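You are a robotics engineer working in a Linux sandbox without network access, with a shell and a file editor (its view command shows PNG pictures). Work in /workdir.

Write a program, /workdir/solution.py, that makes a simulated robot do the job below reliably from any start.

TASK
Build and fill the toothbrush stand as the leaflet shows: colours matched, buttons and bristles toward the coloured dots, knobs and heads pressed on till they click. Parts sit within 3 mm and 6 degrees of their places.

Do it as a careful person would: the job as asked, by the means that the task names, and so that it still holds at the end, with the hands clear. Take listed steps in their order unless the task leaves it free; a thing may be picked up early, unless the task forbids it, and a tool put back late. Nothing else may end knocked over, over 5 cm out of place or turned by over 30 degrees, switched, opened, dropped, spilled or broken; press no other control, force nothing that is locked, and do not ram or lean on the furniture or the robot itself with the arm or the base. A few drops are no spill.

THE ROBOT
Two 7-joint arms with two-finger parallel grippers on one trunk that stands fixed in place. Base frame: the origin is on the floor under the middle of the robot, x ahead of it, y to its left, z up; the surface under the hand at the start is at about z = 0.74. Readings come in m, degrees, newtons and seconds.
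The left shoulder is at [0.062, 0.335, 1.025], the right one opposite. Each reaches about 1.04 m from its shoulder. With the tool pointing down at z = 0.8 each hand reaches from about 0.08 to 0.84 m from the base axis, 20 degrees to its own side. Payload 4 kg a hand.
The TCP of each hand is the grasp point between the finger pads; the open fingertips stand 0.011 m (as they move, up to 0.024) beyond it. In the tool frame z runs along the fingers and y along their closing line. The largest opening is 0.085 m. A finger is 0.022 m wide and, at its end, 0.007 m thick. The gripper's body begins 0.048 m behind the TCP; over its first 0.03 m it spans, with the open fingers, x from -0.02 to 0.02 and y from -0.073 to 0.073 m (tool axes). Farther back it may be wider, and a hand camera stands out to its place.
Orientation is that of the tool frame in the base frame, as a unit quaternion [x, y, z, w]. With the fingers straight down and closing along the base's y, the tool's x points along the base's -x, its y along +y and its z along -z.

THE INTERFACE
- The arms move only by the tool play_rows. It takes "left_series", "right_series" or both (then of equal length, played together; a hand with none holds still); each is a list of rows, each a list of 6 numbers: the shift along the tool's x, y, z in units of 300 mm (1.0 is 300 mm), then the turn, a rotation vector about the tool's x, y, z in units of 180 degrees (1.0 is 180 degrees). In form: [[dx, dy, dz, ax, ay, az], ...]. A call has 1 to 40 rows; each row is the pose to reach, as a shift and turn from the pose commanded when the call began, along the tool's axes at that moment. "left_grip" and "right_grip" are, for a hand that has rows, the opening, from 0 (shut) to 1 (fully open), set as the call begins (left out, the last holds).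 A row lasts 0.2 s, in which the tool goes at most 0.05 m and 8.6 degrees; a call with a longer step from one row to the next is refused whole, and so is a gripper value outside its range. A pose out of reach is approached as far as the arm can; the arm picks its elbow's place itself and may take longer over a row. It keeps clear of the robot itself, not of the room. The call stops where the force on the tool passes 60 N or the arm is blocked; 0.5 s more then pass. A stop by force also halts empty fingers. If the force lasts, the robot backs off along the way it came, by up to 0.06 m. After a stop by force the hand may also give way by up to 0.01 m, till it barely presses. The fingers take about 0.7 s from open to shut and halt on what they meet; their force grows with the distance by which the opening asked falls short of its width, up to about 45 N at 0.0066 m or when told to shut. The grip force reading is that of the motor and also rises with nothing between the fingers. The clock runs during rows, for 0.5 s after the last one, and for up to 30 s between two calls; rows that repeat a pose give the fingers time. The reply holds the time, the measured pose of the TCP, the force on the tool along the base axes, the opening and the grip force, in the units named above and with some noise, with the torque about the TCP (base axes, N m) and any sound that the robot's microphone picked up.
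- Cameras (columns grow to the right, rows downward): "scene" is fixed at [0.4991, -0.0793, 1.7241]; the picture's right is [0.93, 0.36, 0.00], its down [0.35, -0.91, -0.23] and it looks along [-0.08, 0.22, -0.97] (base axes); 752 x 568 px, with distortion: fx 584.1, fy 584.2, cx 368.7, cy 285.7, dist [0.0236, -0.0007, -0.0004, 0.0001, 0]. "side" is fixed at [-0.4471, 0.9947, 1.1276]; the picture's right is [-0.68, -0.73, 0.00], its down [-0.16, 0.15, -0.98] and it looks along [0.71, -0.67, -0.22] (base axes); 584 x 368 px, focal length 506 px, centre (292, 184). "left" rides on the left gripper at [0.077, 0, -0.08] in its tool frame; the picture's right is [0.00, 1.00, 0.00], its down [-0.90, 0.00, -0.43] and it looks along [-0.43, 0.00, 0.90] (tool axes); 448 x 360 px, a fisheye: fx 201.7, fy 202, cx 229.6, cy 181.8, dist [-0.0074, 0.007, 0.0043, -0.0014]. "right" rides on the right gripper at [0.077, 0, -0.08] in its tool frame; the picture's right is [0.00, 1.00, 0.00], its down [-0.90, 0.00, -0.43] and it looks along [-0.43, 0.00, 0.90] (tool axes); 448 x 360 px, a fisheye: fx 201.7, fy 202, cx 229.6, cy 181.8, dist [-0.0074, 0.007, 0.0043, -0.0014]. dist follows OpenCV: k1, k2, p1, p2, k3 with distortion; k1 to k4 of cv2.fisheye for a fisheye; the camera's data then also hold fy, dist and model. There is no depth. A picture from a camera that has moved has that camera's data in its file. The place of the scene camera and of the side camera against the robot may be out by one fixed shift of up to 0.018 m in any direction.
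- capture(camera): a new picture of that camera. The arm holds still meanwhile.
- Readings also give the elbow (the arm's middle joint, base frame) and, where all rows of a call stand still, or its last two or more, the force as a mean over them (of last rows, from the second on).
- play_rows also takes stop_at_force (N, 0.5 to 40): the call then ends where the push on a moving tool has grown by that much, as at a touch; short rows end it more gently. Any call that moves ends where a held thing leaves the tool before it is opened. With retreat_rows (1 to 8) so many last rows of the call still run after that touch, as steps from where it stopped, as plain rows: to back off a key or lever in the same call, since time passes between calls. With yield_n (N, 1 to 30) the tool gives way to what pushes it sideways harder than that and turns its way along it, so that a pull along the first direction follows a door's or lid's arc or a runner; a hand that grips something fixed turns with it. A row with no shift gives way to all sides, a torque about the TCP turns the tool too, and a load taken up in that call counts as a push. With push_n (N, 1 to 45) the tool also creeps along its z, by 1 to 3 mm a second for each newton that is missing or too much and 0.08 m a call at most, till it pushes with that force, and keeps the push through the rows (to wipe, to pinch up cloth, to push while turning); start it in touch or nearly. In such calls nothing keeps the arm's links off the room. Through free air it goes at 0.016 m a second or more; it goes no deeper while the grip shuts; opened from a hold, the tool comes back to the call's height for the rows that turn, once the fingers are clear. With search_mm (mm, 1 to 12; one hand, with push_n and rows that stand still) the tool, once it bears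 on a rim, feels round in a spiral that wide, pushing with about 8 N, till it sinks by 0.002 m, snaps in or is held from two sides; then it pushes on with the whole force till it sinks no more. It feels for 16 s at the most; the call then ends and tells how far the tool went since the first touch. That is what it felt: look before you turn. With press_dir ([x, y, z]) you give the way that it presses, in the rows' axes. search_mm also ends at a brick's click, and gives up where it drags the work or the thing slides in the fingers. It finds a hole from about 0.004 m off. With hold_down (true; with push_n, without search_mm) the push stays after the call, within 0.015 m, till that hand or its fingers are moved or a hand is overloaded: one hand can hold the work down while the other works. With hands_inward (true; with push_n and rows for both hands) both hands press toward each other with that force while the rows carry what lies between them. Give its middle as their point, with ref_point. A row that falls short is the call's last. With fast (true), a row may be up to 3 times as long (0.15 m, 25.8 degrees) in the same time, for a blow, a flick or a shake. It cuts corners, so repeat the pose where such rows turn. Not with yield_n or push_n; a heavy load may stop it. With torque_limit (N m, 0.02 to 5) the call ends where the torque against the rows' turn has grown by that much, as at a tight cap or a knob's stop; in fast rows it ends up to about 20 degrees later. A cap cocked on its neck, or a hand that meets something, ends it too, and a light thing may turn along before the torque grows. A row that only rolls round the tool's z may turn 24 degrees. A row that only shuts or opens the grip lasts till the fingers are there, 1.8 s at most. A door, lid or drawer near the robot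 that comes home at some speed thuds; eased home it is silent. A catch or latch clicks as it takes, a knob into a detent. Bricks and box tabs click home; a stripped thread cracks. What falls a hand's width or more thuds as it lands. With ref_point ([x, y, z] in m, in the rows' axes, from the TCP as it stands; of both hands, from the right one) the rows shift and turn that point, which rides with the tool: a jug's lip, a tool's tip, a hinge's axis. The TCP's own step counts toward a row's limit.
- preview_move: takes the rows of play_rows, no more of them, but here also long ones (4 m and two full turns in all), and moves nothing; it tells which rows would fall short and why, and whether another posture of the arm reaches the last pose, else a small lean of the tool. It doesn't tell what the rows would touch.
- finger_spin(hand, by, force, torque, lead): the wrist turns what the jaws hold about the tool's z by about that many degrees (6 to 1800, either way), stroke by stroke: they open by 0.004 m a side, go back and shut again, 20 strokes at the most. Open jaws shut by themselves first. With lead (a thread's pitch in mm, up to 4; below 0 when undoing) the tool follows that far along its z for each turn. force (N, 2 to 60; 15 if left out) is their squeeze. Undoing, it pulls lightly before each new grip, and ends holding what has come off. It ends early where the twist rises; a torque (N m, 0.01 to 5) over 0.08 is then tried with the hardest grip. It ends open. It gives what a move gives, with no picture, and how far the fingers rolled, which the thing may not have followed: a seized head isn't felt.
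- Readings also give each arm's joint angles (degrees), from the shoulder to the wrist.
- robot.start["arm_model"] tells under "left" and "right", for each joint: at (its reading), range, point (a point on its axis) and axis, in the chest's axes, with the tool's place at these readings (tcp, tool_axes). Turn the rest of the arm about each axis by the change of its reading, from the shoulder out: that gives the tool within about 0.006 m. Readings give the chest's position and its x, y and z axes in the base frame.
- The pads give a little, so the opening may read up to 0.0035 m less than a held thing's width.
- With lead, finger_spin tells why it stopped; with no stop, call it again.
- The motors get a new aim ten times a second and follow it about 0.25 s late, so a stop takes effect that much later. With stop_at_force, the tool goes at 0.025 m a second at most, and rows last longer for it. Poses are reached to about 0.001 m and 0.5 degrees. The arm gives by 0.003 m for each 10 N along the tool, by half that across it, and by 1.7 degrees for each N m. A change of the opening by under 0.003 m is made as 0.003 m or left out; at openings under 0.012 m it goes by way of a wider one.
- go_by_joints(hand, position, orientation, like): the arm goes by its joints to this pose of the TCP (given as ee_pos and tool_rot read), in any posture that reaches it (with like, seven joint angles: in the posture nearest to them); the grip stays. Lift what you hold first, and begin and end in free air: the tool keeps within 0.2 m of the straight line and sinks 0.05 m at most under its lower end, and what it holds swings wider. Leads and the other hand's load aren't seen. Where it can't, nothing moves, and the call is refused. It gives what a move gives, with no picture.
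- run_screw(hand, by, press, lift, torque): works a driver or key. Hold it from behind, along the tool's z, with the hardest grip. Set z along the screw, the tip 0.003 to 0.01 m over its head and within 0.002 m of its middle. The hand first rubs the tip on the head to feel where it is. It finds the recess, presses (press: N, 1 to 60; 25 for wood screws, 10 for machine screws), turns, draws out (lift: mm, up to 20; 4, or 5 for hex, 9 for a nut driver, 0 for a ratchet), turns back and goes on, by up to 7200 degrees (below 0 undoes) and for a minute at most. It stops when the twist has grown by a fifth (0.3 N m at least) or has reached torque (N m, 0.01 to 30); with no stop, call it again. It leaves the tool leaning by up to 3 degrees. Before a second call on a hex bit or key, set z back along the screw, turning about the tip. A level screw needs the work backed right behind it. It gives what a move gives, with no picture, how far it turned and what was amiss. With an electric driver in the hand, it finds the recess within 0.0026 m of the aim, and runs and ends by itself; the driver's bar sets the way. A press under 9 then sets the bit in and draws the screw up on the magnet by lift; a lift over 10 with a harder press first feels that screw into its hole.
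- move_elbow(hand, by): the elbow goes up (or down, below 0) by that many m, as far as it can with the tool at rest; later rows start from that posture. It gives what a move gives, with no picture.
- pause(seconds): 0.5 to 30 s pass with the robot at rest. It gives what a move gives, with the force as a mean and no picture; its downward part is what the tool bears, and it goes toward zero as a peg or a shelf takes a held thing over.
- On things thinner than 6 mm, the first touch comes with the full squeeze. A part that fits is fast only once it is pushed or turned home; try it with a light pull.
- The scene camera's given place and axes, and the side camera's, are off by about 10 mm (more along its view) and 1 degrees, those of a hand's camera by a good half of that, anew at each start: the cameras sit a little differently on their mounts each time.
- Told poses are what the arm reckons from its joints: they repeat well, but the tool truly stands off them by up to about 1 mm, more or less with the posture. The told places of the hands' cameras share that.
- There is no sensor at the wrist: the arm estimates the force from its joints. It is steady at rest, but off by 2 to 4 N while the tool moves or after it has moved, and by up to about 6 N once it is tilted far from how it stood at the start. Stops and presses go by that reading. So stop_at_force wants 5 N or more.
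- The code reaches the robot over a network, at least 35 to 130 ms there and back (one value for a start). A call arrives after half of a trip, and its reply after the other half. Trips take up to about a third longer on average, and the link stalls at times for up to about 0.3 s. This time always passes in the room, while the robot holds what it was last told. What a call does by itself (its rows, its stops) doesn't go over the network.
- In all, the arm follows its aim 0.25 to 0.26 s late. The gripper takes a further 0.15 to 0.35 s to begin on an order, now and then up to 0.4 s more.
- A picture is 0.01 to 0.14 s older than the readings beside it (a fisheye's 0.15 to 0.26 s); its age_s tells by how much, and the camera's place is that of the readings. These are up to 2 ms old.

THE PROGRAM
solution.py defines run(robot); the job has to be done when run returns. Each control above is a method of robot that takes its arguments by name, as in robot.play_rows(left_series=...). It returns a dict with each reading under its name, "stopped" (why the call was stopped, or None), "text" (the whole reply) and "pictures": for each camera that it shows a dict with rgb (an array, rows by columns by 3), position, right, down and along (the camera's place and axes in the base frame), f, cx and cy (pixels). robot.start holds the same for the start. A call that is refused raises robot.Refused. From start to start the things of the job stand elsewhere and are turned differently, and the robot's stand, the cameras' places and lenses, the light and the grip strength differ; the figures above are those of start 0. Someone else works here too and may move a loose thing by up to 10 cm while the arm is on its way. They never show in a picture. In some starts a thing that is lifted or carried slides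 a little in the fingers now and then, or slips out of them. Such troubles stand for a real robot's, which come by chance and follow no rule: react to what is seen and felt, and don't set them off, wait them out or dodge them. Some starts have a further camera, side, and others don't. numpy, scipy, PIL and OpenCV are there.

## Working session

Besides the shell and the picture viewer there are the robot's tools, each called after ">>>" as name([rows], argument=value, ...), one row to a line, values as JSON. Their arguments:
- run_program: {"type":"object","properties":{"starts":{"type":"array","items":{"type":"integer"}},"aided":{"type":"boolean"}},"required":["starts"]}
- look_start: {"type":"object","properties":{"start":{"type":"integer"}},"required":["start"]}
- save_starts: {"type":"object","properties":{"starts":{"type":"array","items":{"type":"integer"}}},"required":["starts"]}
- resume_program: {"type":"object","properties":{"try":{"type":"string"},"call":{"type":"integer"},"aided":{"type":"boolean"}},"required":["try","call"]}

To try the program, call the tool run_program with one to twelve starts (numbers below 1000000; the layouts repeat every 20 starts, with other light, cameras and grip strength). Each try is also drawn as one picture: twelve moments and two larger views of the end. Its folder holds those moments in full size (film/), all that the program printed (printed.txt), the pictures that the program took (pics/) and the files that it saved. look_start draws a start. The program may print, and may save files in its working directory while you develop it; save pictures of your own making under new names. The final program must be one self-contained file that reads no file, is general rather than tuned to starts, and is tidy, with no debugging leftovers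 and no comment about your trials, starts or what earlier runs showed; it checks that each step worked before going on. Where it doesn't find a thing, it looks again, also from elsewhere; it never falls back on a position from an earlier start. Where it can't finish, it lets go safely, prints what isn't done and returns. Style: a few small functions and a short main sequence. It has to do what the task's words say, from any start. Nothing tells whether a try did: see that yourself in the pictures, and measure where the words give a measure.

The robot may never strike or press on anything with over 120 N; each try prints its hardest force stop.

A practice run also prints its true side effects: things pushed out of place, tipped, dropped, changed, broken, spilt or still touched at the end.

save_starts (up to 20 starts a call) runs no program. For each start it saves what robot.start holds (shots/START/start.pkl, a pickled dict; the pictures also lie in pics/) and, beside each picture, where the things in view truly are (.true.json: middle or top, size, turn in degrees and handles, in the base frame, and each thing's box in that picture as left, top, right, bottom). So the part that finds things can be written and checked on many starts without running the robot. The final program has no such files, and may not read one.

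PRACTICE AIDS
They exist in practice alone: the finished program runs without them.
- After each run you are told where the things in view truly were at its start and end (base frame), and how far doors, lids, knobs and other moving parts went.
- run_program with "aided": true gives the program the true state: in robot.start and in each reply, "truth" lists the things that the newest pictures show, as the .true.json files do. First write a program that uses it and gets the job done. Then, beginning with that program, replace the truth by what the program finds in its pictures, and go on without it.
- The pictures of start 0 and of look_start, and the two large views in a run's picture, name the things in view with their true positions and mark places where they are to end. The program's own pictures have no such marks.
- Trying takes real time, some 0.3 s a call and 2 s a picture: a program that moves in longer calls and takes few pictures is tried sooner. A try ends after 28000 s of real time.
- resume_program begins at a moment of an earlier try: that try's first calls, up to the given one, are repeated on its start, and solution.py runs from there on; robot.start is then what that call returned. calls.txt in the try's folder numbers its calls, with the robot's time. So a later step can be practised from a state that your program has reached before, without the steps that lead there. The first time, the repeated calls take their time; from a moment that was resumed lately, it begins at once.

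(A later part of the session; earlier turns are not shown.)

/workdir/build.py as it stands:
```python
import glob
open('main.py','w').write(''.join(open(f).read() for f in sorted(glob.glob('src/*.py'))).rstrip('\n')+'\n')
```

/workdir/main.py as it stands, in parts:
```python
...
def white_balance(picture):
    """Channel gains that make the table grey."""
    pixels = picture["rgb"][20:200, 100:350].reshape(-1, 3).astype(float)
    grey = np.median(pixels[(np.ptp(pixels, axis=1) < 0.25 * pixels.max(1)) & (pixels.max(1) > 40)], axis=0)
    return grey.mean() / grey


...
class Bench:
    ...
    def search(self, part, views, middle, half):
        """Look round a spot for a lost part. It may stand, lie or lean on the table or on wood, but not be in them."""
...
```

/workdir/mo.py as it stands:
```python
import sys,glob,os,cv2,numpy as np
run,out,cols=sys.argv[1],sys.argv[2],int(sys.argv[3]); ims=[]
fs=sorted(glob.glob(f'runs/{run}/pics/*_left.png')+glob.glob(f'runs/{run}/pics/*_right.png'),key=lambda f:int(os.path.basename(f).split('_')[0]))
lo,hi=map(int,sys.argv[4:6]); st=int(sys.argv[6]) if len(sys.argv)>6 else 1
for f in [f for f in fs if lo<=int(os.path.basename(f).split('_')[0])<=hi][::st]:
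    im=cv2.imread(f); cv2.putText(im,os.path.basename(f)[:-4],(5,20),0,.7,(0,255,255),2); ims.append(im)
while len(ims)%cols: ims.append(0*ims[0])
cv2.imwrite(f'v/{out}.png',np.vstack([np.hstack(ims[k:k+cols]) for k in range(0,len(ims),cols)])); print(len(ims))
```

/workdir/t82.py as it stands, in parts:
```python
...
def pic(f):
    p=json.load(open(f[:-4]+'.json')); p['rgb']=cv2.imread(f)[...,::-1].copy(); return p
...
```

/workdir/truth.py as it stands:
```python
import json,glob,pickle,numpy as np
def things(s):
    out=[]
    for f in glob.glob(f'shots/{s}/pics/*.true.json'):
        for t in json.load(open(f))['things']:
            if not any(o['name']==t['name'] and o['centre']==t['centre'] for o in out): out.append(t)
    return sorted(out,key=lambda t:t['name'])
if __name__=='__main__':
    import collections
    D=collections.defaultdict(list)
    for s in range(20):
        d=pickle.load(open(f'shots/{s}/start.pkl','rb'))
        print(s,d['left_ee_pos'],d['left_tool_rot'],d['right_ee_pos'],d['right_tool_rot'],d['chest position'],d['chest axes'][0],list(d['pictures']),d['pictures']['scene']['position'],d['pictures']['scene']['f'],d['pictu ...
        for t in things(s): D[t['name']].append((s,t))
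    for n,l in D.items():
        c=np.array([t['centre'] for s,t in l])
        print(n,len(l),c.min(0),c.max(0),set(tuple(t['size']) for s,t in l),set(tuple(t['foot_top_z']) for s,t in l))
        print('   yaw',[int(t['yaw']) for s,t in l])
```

```bash
cd /workdir && cat > mont.py <<'E'
import cv2,numpy as np
def mont(ims,out,cols=3,s=1,labels=None):
    ims=[cv2.imread(i) if isinstance(i,str) else np.ascontiguousarray(i) for i in ims]
    ims=[cv2.resize(i,None,fx=s,fy=s) for i in ims]; h=max(i.shape[0] for i in ims); w=max(i.shape[1] for i in ims)
    ims=[cv2.copyMakeBorder(i,0,h-i.shape[0],0,w-i.shape[1],cv2.BORDER_CONSTANT) for i in ims]
    for i,l in zip(ims,labels or []): cv2.putText(i,str(l),(5,18),0,.55,(0,255,255),2)
    while len(ims)%cols: ims.append(0*ims[0])
    cv2.imwrite(out,np.vstack([np.hstack(ims[k:k+cols]) for k in range(0,len(ims),cols)]))
E
python t82.py
```

```text
[ 95.   98.7 107.1]
[523.4  77.7] 0.95; [547.3 104.7] 0.92; [262.9 170.8] 0.91; [520.4  23.6] 0.91; [547.3 152.8] 0.90; [475.4  80.7] 0.87; [511.4 104.7] 0.85; [478.4 125.8] 0.84; [475.4  59.7] 0.83; [259.9 209.9] 0.83; [229.9 197.9] 0.82; [481.4 152.8] 0.82; [514.4 158.8] 0.81; [547.3 209.9] 0.79; 
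[521.3  75.9] 0.99; [521.3  24.8] 0.93; [353.6  57.9] 0.81; [356.6   6.8] 0.81; [344.6 106. ] 0.79; [521.3 124. ] 0.77; [ 587.1 -149.4] 0.76; [ 587.1 -236.5] 0.74; [ 590.1 -104.3] 0.72; [ 587.1 -197.5] 0.71; [ 191.9 -371.7] 0.71; [ 563.2 -161.4] 0.70; [344.6  78.9] 0.69; [539.2 -62.3] 0.67; 
[522.6  75.9] 0.98; [522.6  24.8] 0.94; [765.1 -38.2] 0.93; [762.1 -68.3] 0.86; [357.9   0.8] 0.80; [732.2  12.8] 0.80; [519.6 124. ] 0.79; [354.9  54.9] 0.78; [765.1  -8.2] 0.78; [768.1  21.8] 0.76; [ 597.4 -149.4] 0.76; [762.1 -95.3] 0.74; [ 597.4 -104.3] 0.74; [ 597.4 -239.5] 0.73; [ WARN:0@0.499] global loadsave.cpp:1063 imwrite_ Unsupported depth image for selected encoder is fallbacked to CV_8U.
```

View /workdir/v/a.png

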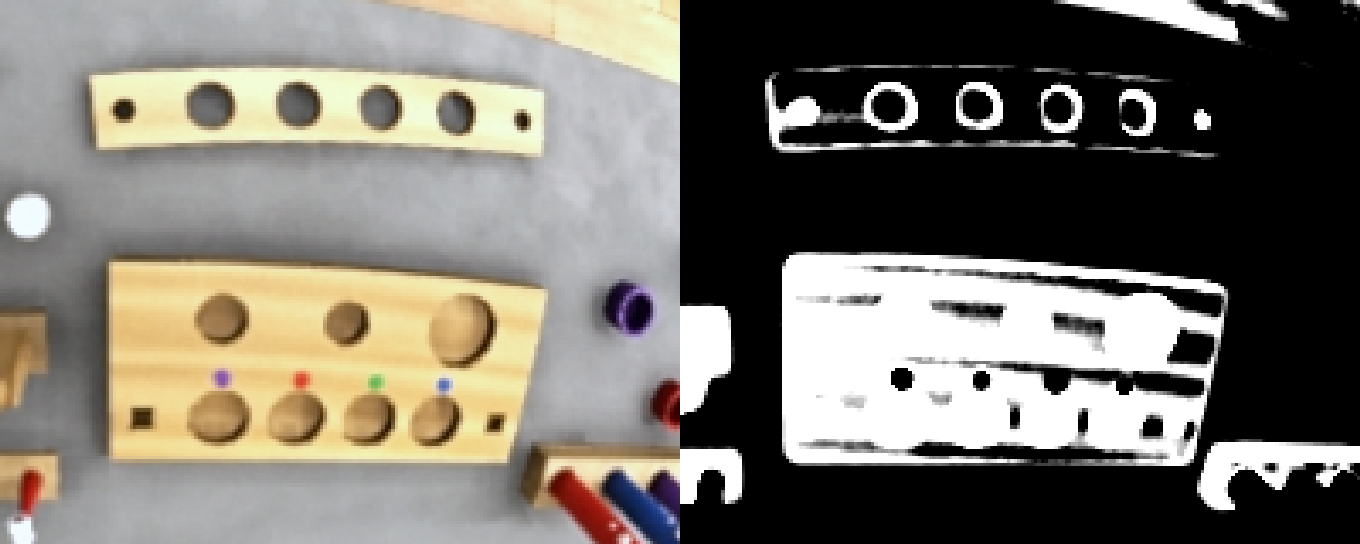

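```bash
cd /workdir && python mo.py 041_start123 a 4 612 750 2; ls runs/041_start123/pics | grep png | sort -n | awk -F_ '$1>600 && $1<700' | tr '\n' ' '
```

```text
12
602_left.png 608_right.png 617_right.png 623_right.png 629_right.png 634_right.png 640_right.png 648_right.png 651_right.png 654_right.png 659_right.png 662_right.png 665_right.png 675_left.png 691_left.png 698_left.png 
```

View /workdir/v/a.png

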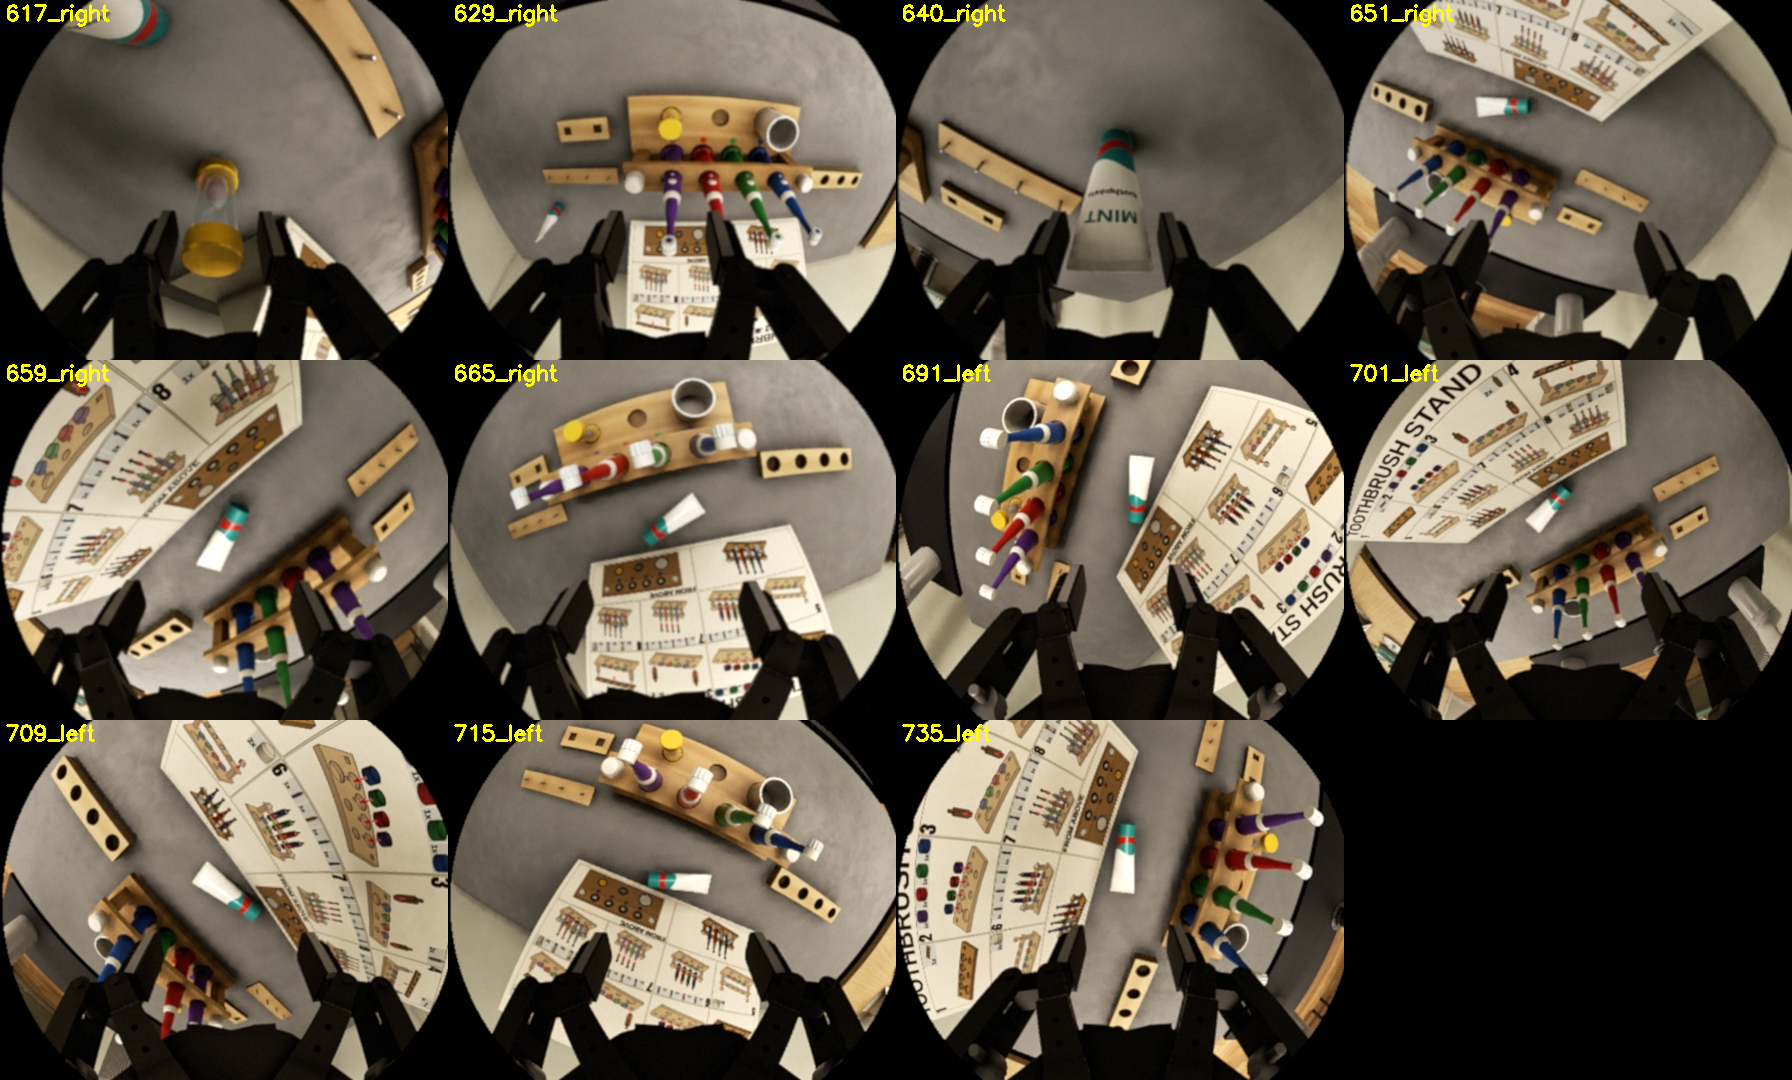

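```bash
cd /workdir && grep -l "plan tube.*tilt 90" runs/*/log.txt; for f in $(grep -l "plan tube.*tilt 90" runs/*/log.txt | tail -4); do echo == $f; awk '/===== tube/{p=1} p' $f | grep -E "plan tube|_grip|TROUBLE" | cut -c1-170 | tail -22; done; cat drops_wrap.py; sed -n 80,140p dev.py; grep -h -A0 "_grip': 0.353" runs/04*/log.txt | cut -c1-150 | head
```

```text
runs/030_start47/log.txt
runs/031_start52/log.txt
runs/031_start57/log.txt
runs/035_start81/log.txt
runs/035_start82/log.txt
runs/038_start90/log.txt
runs/040_start113/log.txt
== runs/035_start81/log.txt
1732 3003     l play {'left_grip': 1.0} [ 379.8  399.5 1099.6] F [-1.5  0.1 -0.5] w85.1 g0 q3467 [ 13.  95.  84. 122.] 
1745 3030     l play {'left_grip': 0.859} [319.5 440.8 900. ] F [-0.5 -1.2 -0.9] w73.1 g0 q3467 [ 13. 122.  52.  11.] 
1749 3034     l play {'left_grip': 0.859} [319.5 440.8 900. ] F [-0.6 -1.  -0.9] w73.1 g0 q3467 [ 13. 122.  52.  11.] 
1754 3042     l play {'left_grip': 0.0} [319.8 440.6 818.2] F [-0.9  0.6  0.9] w53.5 g48 q3467 [ 13. 128.  35.  15.] 
1761 3056     l play {'left_grip': 0.859} [436.5  35.1 826.4] F [-1.3 -0.7 -0.6] w73.6 g0 q3467 [-26. 104.  40. 110.] 
1764 3059 TROUBLE in approach no hand can take it to its place
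1764 3059   plan tube left grip [360.  -8.] key 0 -8 turn 0 tilt 0 > False
1764 3059   plan tube left grip [229.  48.] key 0 -45 turn 105 tilt 90 > (0, array([320., 440., 740.]))
1764 3059   plan tube left grip [229.  48.] key 0 -45 turn 105 tilt 90 > (0, array([320., 440., 740.]))
1767 3070     l play {'left_grip': 0.624} [335.8 173.1 900.3] F [-1.  -1.2  1.2] w53.5 g0 q3467 [ -18.  122.   71. -160.] 
1769 3072   plan tube left grip [230.  48.] key 0 -45 turn 105 tilt 90 > (0, array([320., 440., 740.]))
1771 3074     l play {'left_grip': 0.624} [337.2 172.9 900.2] F [-2.2 -0.5  1. ] w53.5 g0 q3467 [ -17.  122.   71. -160.] 
1777 3085     l play {'left_grip': 0.353} [336.8 173.5 766.2] F [-1.2 -0.2  2.3] w32.8 g15 q3467 [   4.  123.   48. -172.] 
1784 3099     l play {'left_grip': 0.624} [323.9 423.3 841.8] F [-1.4  0.8  2.4] w52.9 g0 q3467 [ 22. 128.  47.  28.] 
1786 3102     l play {'left_grip': 1.0} [ 322.5  424.1 1060.1] F [-1.8  1.   0.6] w84.8 g0 q3467 [ 21. 112.  87.  47.] 
1799 3132     l play {'left_grip': 1.0} [ 380.2  399.5 1099.9] F [-0.5 -0.1 -0.4] w84.8 g0 q3467 [  0.  94.  84. 122.] 
1809 3152   plan tube left grip [294. -16.] key 0 -16 turn 0 tilt 0 > False
1812 3162     l play {'left_grip': 0.624} [320.2 436.8 900.4] F [-0.8 -0.1 -1.1] w52.9 g0 q3467 [ 16. 128.  49. -55.] 
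1814 3163   plan tube left grip [294. -16.] key 0 -16 turn 0 tilt 0 > False
1816 3165     l play {'left_grip': 0.624} [319.9 438.  900.2] F [-0.8 -0.7 -2.4] w52.9 g0 q3467 [ 16. 128.  49. -54.] 
1821 3173     l play {'left_grip': 0.353} [321.  437.9 839.9] F [-1.5 -1.5  2.3] w33.3 g18 q3467 [ 13. 132.  37. -43.] 
1829 3192     l play {'left_grip': 0.624} [439.2 -49.3 847.8] F [-0.6 -1.1  0.3] w53.2 g0 q3467 [-42.  95.  54.  87.] 
== runs/035_start82/log.txt
2175 3699   plan tube right grip [-50.  12.] key -180 110 turn 0 tilt 90 > (90, array([ 320., -450.,  754.]))
2177 3701     r play {'right_grip': 0.624} [ 291.5 -283.1  899.8] F [ 1.   0.6 -0.4] w52.9 g0 q3467 [  2. 130.  49. 140.] 
2183 3712     r play {'right_grip': 0.0} [ 291.6 -283.4  767.3] F [1.5 1.7 3.4] w27.1 g51 q3467 [ -5. 139.  18. 152.] 
2189 3721     r play {'right_grip': 0.624} [ 320.8 -396.7  765.5] F [ 0.6 -0.5  0.1] w52.9 g0 q3467 [ -4. 132.  27. 156.] 
2191 3725     r play {'right_grip': 1.0} [ 320.1 -396.4 1059.7] F [ 1.3  0.8 -0.5] w85.1 g0 q3467 [  3. 106.  84. 127.] 
2202 3742     r play {'right_grip': 1.0} [ 242.2 -527.8 1060. ] F [3.2 0.4 0.4] w85.1 g0 q3467 [ 15. 109.  76. -89.] 
2211 3756 TROUBLE in approach no hand can take it to its place
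2211 3756   plan tube left grip [360.  -8.] key 0 -8 turn 0 tilt 0 > False
2211 3756   plan tube right grip [-360.   -8.] key 0 -8 turn 0 tilt 0 > False
2211 3756   plan tube left grip [ 0. -8.] key 0 -8 turn 0 tilt 0 > False
2211 3756   plan tube right grip [-360.  -16.] key 0 -16 turn 0 tilt 0 > False
2211 3756   plan tube right grip [ 0. -8.] key 0 -8 turn 0 tilt 0 > False
2211 3756   plan tube left grip [ 50. -45.] key -180 45 turn 285 tilt 90 > (0, array([320., 320., 740.]))
2211 3756   plan tube right grip [-50. -45.] key -180 45 turn 75 tilt 90 > (0, array([ 320., -320.,  740.]))
2211 3756   plan tube right grip [-269.  -17.] key 0 -115 turn 0 tilt 90 > (90, array([ 326., -327.,  754.]))
2211 3756   plan tube right grip [-269.  -17.] key 0 -115 turn 0 tilt 90 > (90, array([ 326., -327.,  754.]))
2214 3768     r play {'right_grip': 0.624} [ 320.8 -444.4  899.6] F [0.9 0.5 1.2] w53.1 g0 q3467 [  7. 121.  56. -38.] 
2216 3769   plan tube right grip [-269.  -17.] key 0 -115 turn 0 tilt 90 > (90, array([ 326., -327.,  754.]))
2218 3772     r play {'right_grip': 0.624} [ 321.8 -443.3  899.5] F [2.4 1.  0.9] w53.1 g0 q3467 [  7. 121.  56. -38.] 
2224 3782     r play {'right_grip': 0.0} [ 321.3 -443.   768.1] F [1.7 0.9 2.7] w21.6 g51 q3467 [  2. 128.  31. -26.] 
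2224 3782 TROUBLE in take the fingers missed it
2226 3786     r play {'right_grip': 0.624} [ 321.  -443.1  828.3] F [ 2.1  0.5 -3.3] w53.6 g0 q3467 [  4. 126.  42. -33.] ['heard: thud']
== runs/038_start90/log.txt
2218 3887     r play {'right_grip': 0.624} [ 352.9 -351.   770.4] F [ 2.8 -0.2  0.9] w52.7 g0 q3467 [ 45. 135.  16. -47.] 
2220 3890     r play {'right_grip': 1.0} [ 351.7 -350.1 1059.6] F [ 0.9 -0.3 -1.1] w85.3 g0 q3467 [104. 111.  73. -57.] 
2234 3924     r play {'right_grip': 1.0} [ 380.3 -400.1 1100.3] F [ 2.  -0.7 -0.5] w85.3 g0 q3467 [ 14.  95.  84. 123.] 
2244 3942 TROUBLE in approach no hand can take it to its place
2244 3942   plan tube left grip [360.  -8.] key 0 -8 turn 0 tilt 0 > False
2244 3942   plan tube left grip [ 0. -8.] key 0 -8 turn 0 tilt 0 > False
2244 3942   plan tube right grip [-360.   -8.] key 0 -8 turn 0 tilt 0 > False
2244 3942   plan tube right grip [-229.  -47.] key -180 50 turn 270 tilt 90 > (0, array([ 320., -440.,  740.]))
2244 3942   plan tube right grip [-229.  -47.] key -180 50 turn 270 tilt 90 > (0, array([ 320., -440.,  740.]))
2247 3954     r play {'right_grip': 0.624} [ 379.2 -391.1  900.3] F [ 0.2 -0.7 -0.3] w53.0 g0 q3467 [18. 89. 95. -6.] 
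2249 3955   plan tube right grip [-228.  -47.] key -180 50 turn 270 tilt 90 > (0, array([ 320., -440.,  740.]))
2251 3957     r play {'right_grip': 0.624} [ 379.2 -391.1  900.3] F [ 0.1 -0.8 -0.3] w53.0 g0 q3467 [18. 89. 95. -6.] 
2255 3967     r play {'right_grip': 0.353} [ 378.8 -391.1  766.1] F [-0.4 -0.6 -0.6] w34.0 g16 q3467 [16. 90. 81. -1.] 
2262 3979     r play {'right_grip': 0.624} [ 322.1 -419.4  838.5] F [ 2.5  0.8 -0.6] w52.7 g0 q3467 [  14.  136.   44. -166.] 
2264 3982     r play {'right_grip': 1.0} [ 322.5 -420.  1060.3] F [ 2.5  2.7 -1.2] w84.7 g0 q3467 [  12.  120.   84. -132.] 
2278 4017     r play {'right_grip': 1.0} [ 380.  -400.1 1100.4] F [-0.4 -0.9  0. ] w84.7 g0 q3467 [ 17.  95.  83. 123.] 
2288 4037   plan tube right grip [-279.   -8.] key 0 -8 turn 0 tilt 0 > False
2291 4046     r play {'right_grip': 0.624} [ 321.6 -436.1  900. ] F [ 0.8  0.5 -1. ] w52.7 g0 q3467 [ 28. 127.  48. -53.] 
2293 4047   plan tube right grip [-284.   -8.] key 0 -8 turn 0 tilt 0 > False
2295 4050     r play {'right_grip': 0.624} [ 322.1 -437.   899.7] F [0.8 0.2 0.4] w52.7 g0 q3467 [ 29. 127.  47. -57.] 
2300 4057     r play {'right_grip': 0.353} [ 322.3 -436.4  839.1] F [ 0.9 -0.6 -0.3] w34.3 g16 q3467 [ 24. 132.  35. -46.] 
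2308 4074     r play {'right_grip': 0.624} [438.   -1.7 847.5] F [ 0.4 -0.6 -1.9] w53.0 g0 q3467 [-25.  98.  46. 109.] 
== runs/040_start113/log.txt
1324 2420   plan tube right grip [-270.   40.] key 0 -50 turn -90 tilt 90 > (0, array([ 320., -320.,  741.]))
1324 2420   plan tube left grip [270. -40.] key -180 50 turn 255 tilt 90 > (0, array([560., -40., 741.]))
1324 2420   plan tube left grip [90. 40.] key 0 -50 turn -90 tilt 90 > (0, array([320., 320., 741.]))
1324 2420   plan tube right grip [-90.  40.] key 0 -50 turn -90 tilt 90 > (0, array([ 320., -200.,  741.]))
1324 2420   plan tube right grip [-180.  -45.] key -180 45 turn 270 tilt 90 > (0, array([ 320., -440.,  741.]))
1324 2420   plan tube left grip [180. -40.] key -180 50 turn 90 tilt 90 > (0, array([320., 440., 741.]))
1324 2420   plan tube left grip [180. -40.] key -180 50 turn 60 tilt 90 > (0, array([320., 320., 741.]))
1324 2420   plan tube right grip [-180.  -40.] key -180 50 turn 300 tilt 90 > (0, array([ 320., -320.,  741.]))
1326 2441     r play {'right_grip': 1.0} [ 380.2 -400.2 1099.9] F [-0.6  1.3 -0.6] w85.1 g0 q3467 [ -1.  95.  83. 122.] 
1339 2474     l play {'left_grip': 1.0} [ 379.9  400.3 1100. ] F [ 0.1  0.4 -0.1] w84.8 g0 q3467 [ -4.  94.  83. 122.] 
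1351 2496     l play {'left_grip': 1.0} [ 404.4  162.9 1060. ] F [-0.4  1.7 -2. ] w84.8 g0 q3467 [-43.  91.  78. 114.] 
1365 2516     l play {'left_grip': 1.0} [ 527.3  399.8 1079.8] F [ 0.4  1.  -0.5] w84.8 g0 q3467 [-38.  77.  81. 146.] 
1376 2536     l play {'left_grip': 1.0} [ 437.1  146.5 1060. ] F [ 1.3 -0.2 -0.2] w84.8 g0 q3467 [  6.  86.  79. -94.] 
1389 2556     r play {'right_grip': 1.0} [ 380.3 -400.3 1099.7] F [-1.2  1.6 -0.5] w85.1 g0 q3467 [  7.  95.  84. 123.] 
1403 2575     r play {'right_grip': 1.0} [ 527.4 -300.3 1079.5] F [-1.1  0.2  0.1] w85.1 g0 q3467 [ -5.  78.  79. 157.] 
1417 2597     r play {'right_grip': 1.0} [ 536.9 -149.8 1079.8] F [-0.5  0.3  0. ] w85.1 g0 q3467 [ 39.  65.  91. 103.] 
1430 2628     r play {'right_grip': 1.0} [ 380.1 -400.4 1099.8] F [-0.6  1.3 -0.7] w85.1 g0 q3467 [ 11.  95.  84. 123.] 
1444 2654     l play {'left_grip': 1.0} [ 380.   399.9 1099.7] F [-0.1 -0.2 -1. ] w84.8 g0 q3467 [ -6.  94.  84. 122.] 
1458 2677     l play {'left_grip': 1.0} [ 536.5  249.1 1079.8] F [ 0.5  1.9 -0.8] w84.8 g0 q3467 [-12.  70.  86.  96.] 
1469 2696     l play {'left_grip': 1.0} [ 447.9  140.1 1059.5] F [ 1.  -0.2 -0.8] w84.8 g0 q3467 [ 20.  84.  80. -90.] 
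1478 2711 TROUBLE in approach it is not found
1479 2712     l play {'left_grip': 1.0} [ 357.1   27.3 1012.8] F [ 0.8 -0.4 -0.4] w84.8 g0 q3467 [-37.  91.  72. 112.] 
import sys; sys.path.insert(0,'/workdir')
import dev
dev.DROPS[:]=[dict(cup=.15,post=.25,rail=.3,knob=.3,handle=.5,head=.4,beaker=.9,timer=.8,tube=.8)]
run=dev.run
DROPS=[]
def slipping(arm,rng):
    go=arm.go
    def cut(*w):
        arm.__dict__.pop('go'); P=np.array([arm.aim,*w]); d=np.r_[0,np.cumsum(M.norm(np.diff(P[:,:3],axis=0),axis=1)+1e-6)]
        s=rng.uniform(.045,.1) if rng.random()<.7 else rng.uniform(.1,max(.11,min(.5,d[-1]-.02)))
        at=lambda s:np.array([np.interp(s,d,c) for c in P.T]); e=np.r_[rng.normal(0,.003,2),0,0,rng.normal(0,3),0]
        go(*P[1:][d[1:]<s-.01],at(s)+e); arm.play([at(s+.02)+e],arm.reading('width')+.016); arm.play([at(s+.08)+[0,0,.03,0,0,0]]); arm.grip(0); raise M.Trouble('DROP')
    arm.go=cut
def dropping():
    """practice only: let chosen parts fall on the way, to exercise the recovery"""
    carry=M.carry; rng=np.random.default_rng(int(1e4*abs(STATE['seed'])))
    def c(bench,part,arm,pose):
        first=not getattr(part,'dropped',0); part.dropped=1
        if first and rng.random()<DROPS[0].get(part.name,0):
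            slipping(arm,rng)
        return carry(bench,part,arm,pose)
    M.carry=c
    def run(robot):
        b=M.Bench(robot); b.survey()
        for step in M.STEPS:
            parts=[p for p in b.named(*step) if p.name!='head' or any(h.placed and h.colour==p.colour for h in b.named('handle'))]
            for p in 2*parts: M.install(b,p)
            NOTES.extend('FAILED %s'%p for p in parts if not p.placed)
            if step[0] in('cup','post','rail') and not all(p.placed for p in parts): break
    M.run=run
def run(robot):
    STATE['seed']=robot.start['left_ee_pos'][0]
    if DROPS: dropping()
    t=time.process_time(); M.print=lambda *a:log('PRINT',*a)
    try: M.run(Proxy(robot))
    except Exception: log(traceback.format_exc()); print(traceback.format_exc()[-600:])
    open('log.txt','w').write('\n'.join(LOG)+'\n')
    b=STATE['bench']
    pickle.dump(dict(snap=SNAP,views=VIEWS,ev=EV,mounts={a.side:a.mount for a in b.arms},bases=BASES,parts=[(p.name,p.colour,p.pose,p.placed) for p in b.parts]),open('dev.pkl','wb'))
    print('cpu %.0f clock %.0f placed %d'%(time.process_time()-t,STATE['clock'],sum(p.placed for p in b.parts)),brief())
def tight():
    """practice only: prefer the grips for tight places"""
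    for n in M.TIGHT_GRIPS:
        a=M.KINDS[n].grips; M.KINDS[n]=M.KINDS[n]._replace(grips=M.TIGHT_GRIPS[n]); M.TIGHT_GRIPS[n]=tuple(a)
def toppling(names):
    """practice only: lay parts down before they are installed, to exercise the recovery"""
    install,hands=M.install,M.Part.hands; done=set()
    def lay(b,part,tilt,rng):
        spots=M.grid([.44,0,b.base[2,3]-M.BASE_HEIGHT],(.16,.44),.02); tree=M.cKDTree(b.tops(part)[:,:2]); n=0
        for s in rng.permutation(spots):
            place=M.upright(s)@part.stance(tilt,rng.uniform(0,360))
            if tree.query(part.bulk(place)[:,:2])[0].min()<.03: continue
            n+=1
            if n>25: return log('CANNOT LAY')
            k=len(LOG); ok=b.plan(part,part.pose,place); del LOG[k:]
            if ok: break
        plan=M.approach(b,part,place)
        with M.holding(b,part,plan): M.set_down(b,part,plan.arm,place@M.upright(yaw=plan.turn))
        NOTES[-1:]=['LAID %s %s/%d'%(part,(place[:3,3]*1e3).round().astype(int),tilt)]; log(NOTES[-1])
        b.look_round(part,place[:3,3]); return True
    def inst(b,part):
        rng=np.random.default_rng(STATE['n']+int(1e4*abs(STATE['seed'])))
        if part.name in names and part.name not in done:
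            done.add(part.name); STATE['part']=str(part)
            try:
 598  944     r play {'right_grip': 0.353} [565.8  42.9 840.7] F [ 1.8 -0.6 -0.1] w34.4 g18 q3467 [  19.   80.   48. -118.] 
--
 623 1044     r play {'right_grip': 0.353} [ 433.  -379.   838.3] F [-0.5  1.1 -1.7] w34.0 g20 q3467 [ 24. 123.  33. -95.] 
--
 625  960     r play {'right_grip': 0.353} [582.  -92.2 839.5] F [0.7 0.9 1.3] w35.0 g16 q3467 [-26.  94.  38. 132.] 
--
 577  944     r play {'right_grip': 0.353} [ 593.8 -309.   840.3] F [-3.1  0.7  0.5] w34.9 g18 q3467 [ 6. 67. 76. 29.] 
--
 620  965     r play {'right_grip': 0.353} [ 393.7 -356.1  840.1] F [-1.4 -0.6  3. ] w33.5 g21 q3467 [ 14. 130.  32. -63.] 
--
```

>>> save_starts(starts=[127,1000,1001,1002,1003,1004,1005,1006,1007,1008,1009,1010,1011,1012,1013,1014,1015,1016,1017,1018])

```text
shots/127: start.pkl, pics/000_scene.true.json, pics/000_right.true.json, pics/000_left.true.json, pics/000_side.true.json
shots/1000: start.pkl, pics/000_scene.true.json, pics/000_right.true.json, pics/000_left.true.json, pics/000_side.true.json
shots/1001: start.pkl, pics/000_scene.true.json, pics/000_right.true.json, pics/000_left.true.json, pics/000_side.true.json
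shots/1002: start.pkl, pics/000_scene.true.json, pics/000_right.true.json, pics/000_left.true.json, pics/000_side.true.json
shots/1003: start.pkl, pics/000_scene.true.json, pics/000_right.true.json, pics/000_left.true.json, pics/000_side.true.json
shots/1004: start.pkl, pics/000_scene.true.json, pics/000_right.true.json, pics/000_left.true.json, pics/000_side.true.json
shots/1005: start.pkl, pics/000_scene.true.json, pics/000_right.true.json, pics/000_left.true.json, pics/000_side.true.json
shots/1006: start.pkl, pics/000_scene.true.json, pics/000_right.true.json, pics/000_left.true.json, pics/000_side.true.json
shots/1007: start.pkl, pics/000_scene.true.json, pics/000_right.true.json, pics/000_left.true.json, pics/000_side.true.json
shots/1008: start.pkl, pics/000_scene.true.json, pics/000_right.true.json, pics/000_left.true.json, pics/000_side.true.json
shots/1009: start.pkl, pics/000_scene.true.json, pics/000_right.true.json, pics/000_left.true.json, pics/000_side.true.json
shots/1010: start.pkl, pics/000_scene.true.json, pics/000_right.true.json, pics/000_left.true.json, pics/000_side.true.json
shots/1011: start.pkl, pics/000_scene.true.json, pics/000_right.true.json, pics/000_left.true.json, pics/000_side.true.json
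shots/1012: start.pkl, pics/000_scene.true.json, pics/000_right.true.json, pics/000_left.true.json, pics/000_side.true.json
shots/1013: start.pkl, pics/000_scene.true.json, pics/000_right.true.json, pics/000_left.true.json, pics/000_side.true.json
shots/1014: start.pkl, pics/000_scene.true.json, pics/000_right.true.json, pics/000_left.true.json, pics/000_side.true.json
shots/1015: start.pkl, pics/000_scene.true.json, pics/000_right.true.json, pics/000_left.true.json, pics/000_side.true.json
shots/1016: start.pkl, pics/000_scene.true.json, pics/000_right.true.json, pics/000_left.true.json, pics/000_side.true.json
shots/1017: start.pkl, pics/000_scene.true.json, pics/000_right.true.json, pics/000_left.true.json, pics/000_side.true.json
shots/1018: start.pkl, pics/000_scene.true.json, pics/000_right.true.json, pics/000_left.true.json, pics/000_side.true.json
```

>>> save_starts(starts=[1020,1021,1022,1023,1024,1025,1026,1027,1028,1029,1030,1031,1032,1033,1034,1035,1036,1037,1038,1039])

```text
shots/1020: start.pkl, pics/000_scene.true.json, pics/000_right.true.json, pics/000_left.true.json, pics/000_side.true.json
shots/1021: start.pkl, pics/000_scene.true.json, pics/000_right.true.json, pics/000_left.true.json, pics/000_side.true.json
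shots/1022: start.pkl, pics/000_scene.true.json, pics/000_right.true.json, pics/000_left.true.json, pics/000_side.true.json
shots/1023: start.pkl, pics/000_scene.true.json, pics/000_right.true.json, pics/000_left.true.json, pics/000_side.true.json
shots/1024: start.pkl, pics/000_scene.true.json, pics/000_right.true.json, pics/000_left.true.json, pics/000_side.true.json
shots/1025: start.pkl, pics/000_scene.true.json, pics/000_right.true.json, pics/000_left.true.json, pics/000_side.true.json
shots/1026: start.pkl, pics/000_scene.true.json, pics/000_right.true.json, pics/000_left.true.json, pics/000_side.true.json
shots/1027: start.pkl, pics/000_scene.true.json, pics/000_right.true.json, pics/000_left.true.json, pics/000_side.true.json
shots/1028: start.pkl, pics/000_scene.true.json, pics/000_right.true.json, pics/000_left.true.json, pics/000_side.true.json
shots/1029: start.pkl, pics/000_scene.true.json, pics/000_right.true.json, pics/000_left.true.json, pics/000_side.true.json
shots/1030: start.pkl, pics/000_scene.true.json, pics/000_right.true.json, pics/000_left.true.json, pics/000_side.true.json
shots/1031: start.pkl, pics/000_scene.true.json, pics/000_right.true.json, pics/000_left.true.json, pics/000_side.true.json
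shots/1032: start.pkl, pics/000_scene.true.json, pics/000_right.true.json, pics/000_left.true.json, pics/000_side.true.json
shots/1033: start.pkl, pics/000_scene.true.json, pics/000_right.true.json, pics/000_left.true.json, pics/000_side.true.json
shots/1034: start.pkl, pics/000_scene.true.json, pics/000_right.true.json, pics/000_left.true.json, pics/000_side.true.json
shots/1035: start.pkl, pics/000_scene.true.json, pics/000_right.true.json, pics/000_left.true.json, pics/000_side.true.json
shots/1036: start.pkl, pics/000_scene.true.json, pics/000_right.true.json, pics/000_left.true.json, pics/000_side.true.json
shots/1037: start.pkl, pics/000_scene.true.json, pics/000_right.true.json, pics/000_left.true.json, pics/000_side.true.json
shots/1038: start.pkl, pics/000_scene.true.json, pics/000_right.true.json, pics/000_left.true.json, pics/000_side.true.json
shots/1039: start.pkl, pics/000_scene.true.json, pics/000_right.true.json, pics/000_left.true.json, pics/000_side.true.json
```

>>> save_starts(starts=[1040,1041,1042,1043,1044,1045,1046,1047,1048,1049,1050,1051,1052,1053,1054,1055,1056,1057,1058,1059])

```text
shots/1040: start.pkl, pics/000_scene.true.json, pics/000_right.true.json, pics/000_left.true.json, pics/000_side.true.json
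shots/1041: start.pkl, pics/000_scene.true.json, pics/000_right.true.json, pics/000_left.true.json, pics/000_side.true.json
shots/1042: start.pkl, pics/000_scene.true.json, pics/000_right.true.json, pics/000_left.true.json, pics/000_side.true.json
shots/1043: start.pkl, pics/000_scene.true.json, pics/000_right.true.json, pics/000_left.true.json, pics/000_side.true.json
shots/1044: start.pkl, pics/000_scene.true.json, pics/000_right.true.json, pics/000_left.true.json, pics/000_side.true.json
shots/1045: start.pkl, pics/000_scene.true.json, pics/000_right.true.json, pics/000_left.true.json, pics/000_side.true.json
shots/1046: start.pkl, pics/000_scene.true.json, pics/000_right.true.json, pics/000_left.true.json, pics/000_side.true.json
shots/1047: start.pkl, pics/000_scene.true.json, pics/000_right.true.json, pics/000_left.true.json, pics/000_side.true.json
shots/1048: start.pkl, pics/000_scene.true.json, pics/000_right.true.json, pics/000_left.true.json, pics/000_side.true.json
shots/1049: start.pkl, pics/000_scene.true.json, pics/000_right.true.json, pics/000_left.true.json, pics/000_side.true.json
shots/1050: start.pkl, pics/000_scene.true.json, pics/000_right.true.json, pics/000_left.true.json, pics/000_side.true.json
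shots/1051: start.pkl, pics/000_scene.true.json, pics/000_right.true.json, pics/000_left.true.json, pics/000_side.true.json
shots/1052: start.pkl, pics/000_scene.true.json, pics/000_right.true.json, pics/000_left.true.json, pics/000_side.true.json
shots/1053: start.pkl, pics/000_scene.true.json, pics/000_right.true.json, pics/000_left.true.json, pics/000_side.true.json
shots/1054: start.pkl, pics/000_scene.true.json, pics/000_right.true.json, pics/000_left.true.json, pics/000_side.true.json
shots/1055: start.pkl, pics/000_scene.true.json, pics/000_right.true.json, pics/000_left.true.json, pics/000_side.true.json
shots/1056: start.pkl, pics/000_scene.true.json, pics/000_right.true.json, pics/000_left.true.json, pics/000_side.true.json
shots/1057: start.pkl, pics/000_scene.true.json, pics/000_right.true.json, pics/000_left.true.json, pics/000_side.true.json
shots/1058: start.pkl, pics/000_scene.true.json, pics/000_right.true.json, pics/000_left.true.json, pics/000_side.true.json
shots/1059: start.pkl, pics/000_scene.true.json, pics/000_right.true.json, pics/000_left.true.json, pics/000_side.true.json
```

```bash
cd /workdir && cat > t83.py <<'E'
from t82 import *
from off import mont
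import os,re
rows=[];seen=set()
for f in sorted(glob.glob('shots/*/pics/000_[lr]*t.png')+glob.glob('runs/*/pics/000_[lr]*t.png')):
    s=int(re.search(r'(?:shots/|start)(\d+)',f).group(1)); key=(s,f[-8:])
    if key in seen: continue
    seen.add(key)
    p=pic(f); rgb=p['rgb'].astype(np.float32); g=white_balance(p)
    px=p['rgb'][20:200,100:350].reshape(-1,3).astype(float); gr=np.median(px[(np.ptp(px,axis=1)<.25*px.max(1))&(px.max(1)>40)],0)
    h,sat,val=cv2.split(cv2.cvtColor(cv2.GaussianBlur(rgb*g.astype(np.float32),(0,0),.6)+4,cv2.COLOR_RGB2HSV))
    wood=(h>20)&(h<70)&(sat>.22)&(val>gr.mean()); wood[230:]=0
    sharp=np.percentile(np.hypot(*np.gradient(np.log(rgb[20:220,80:370,1]+20))),99.5); noise=np.median(abs(cv2.Laplacian(rgb[20:220,80:370,1],cv2.CV_32F)))/gr.mean()
    rows.append((f,gr.mean(),g[0]/g[2],(rgb[...,0][wood]>=250).mean(),np.median(h[wood]),np.percentile(h[wood],90),np.median(sat[wood]),sharp,noise*100))
print(len(rows)); A=np.array([r[1:] for r in rows])
np.set_printoptions(precision=2)
for k,n in enumerate('grey r/b clip hue hue90 sat sharp noise'.split()): print(n,np.percentile(A[:,k],[0,1,5,25,50,75,95,99,100]))
pick=[*np.argsort(-A[:,2])[:6],*np.argsort(A[:,0])[:2],np.argmin(A[:,1]),np.argmax(A[:,1]),np.argmin(A[:,6]),np.argmax(A[:,7])]
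for k in pick: print(rows[k][0],A[k])
mont([rows[k][0] for k in pick],'v/a.png',cols=4,labels=[rows[k][0][:16] for k in pick]); pickle_=__import__('pickle').dump(rows,open('expo.pkl','wb'))
E
python t83.py
```

```text
338
grey [ 68.33  76.02  84.9   97.08 108.33 120.67 141.33 154.88 160.33]
r/b [0.76 0.76 0.79 0.85 0.9  0.96 1.04 1.08 1.2 ]
clip [0.   0.   0.   0.   0.   0.   0.12 0.4  0.63]
hue [32.88 33.39 34.58 36.03 37.38 38.58 41.29 43.4  43.75]
hue90 [34.68 35.3  36.28 38.25 39.59 41.17 44.25 50.54 56.96]
sat [0.3  0.31 0.32 0.37 0.4  0.43 0.46 0.47 0.49]
sharp [0.4  0.42 0.46 0.56 0.63 0.71 0.83 0.96 1.54]
noise [ 1.44  1.58  1.88  2.52  3.25  4.36  5.73  6.98 14.81]
shots/1055/pics/000_left.png [155.     0.92   0.63  43.75  56.22   0.39   0.74   2.58]
runs/032_start68/pics/000_right.png [154.     0.81   0.52  43.43  50.38   0.32   0.66   1.95]
runs/038_start93/pics/000_left.png [154.67   0.84   0.51  41.62  47.33   0.36   0.49   3.23]
runs/041_start127/pics/000_right.png [140.     0.89   0.43  39.25  47.49   0.35   0.61   2.14]
runs/030_start48/pics/000_right.png [160.33   0.93   0.34  37.79  50.63   0.34   0.77   3.12]
runs/034_start73/pics/000_left.png [150.     0.93   0.32  39.35  41.95   0.39   0.63   4.67]
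shots/1002/pics/000_right.png [68.33  1.03  0.   34.75 36.13  0.39  0.63  2.93]
runs/014_start6/pics/000_right.png [69.    0.9   0.   33.25 35.27  0.39  0.68  2.9 ]
runs/034_start72/pics/000_right.png [120.33   0.76   0.01  39.53  42.7    0.4    0.68   2.49]
shots/1009/pics/000_left.png [106.     1.2    0.    34.74  36.09   0.44   0.63   4.72]
runs/031_start54/pics/000_left.png [98.    0.88  0.   36.97 38.71  0.46  0.4   2.04]
runs/002_start8/pics/000_left.png [135.     1.04   0.    38.11  56.96   0.46   1.54  14.81]
```

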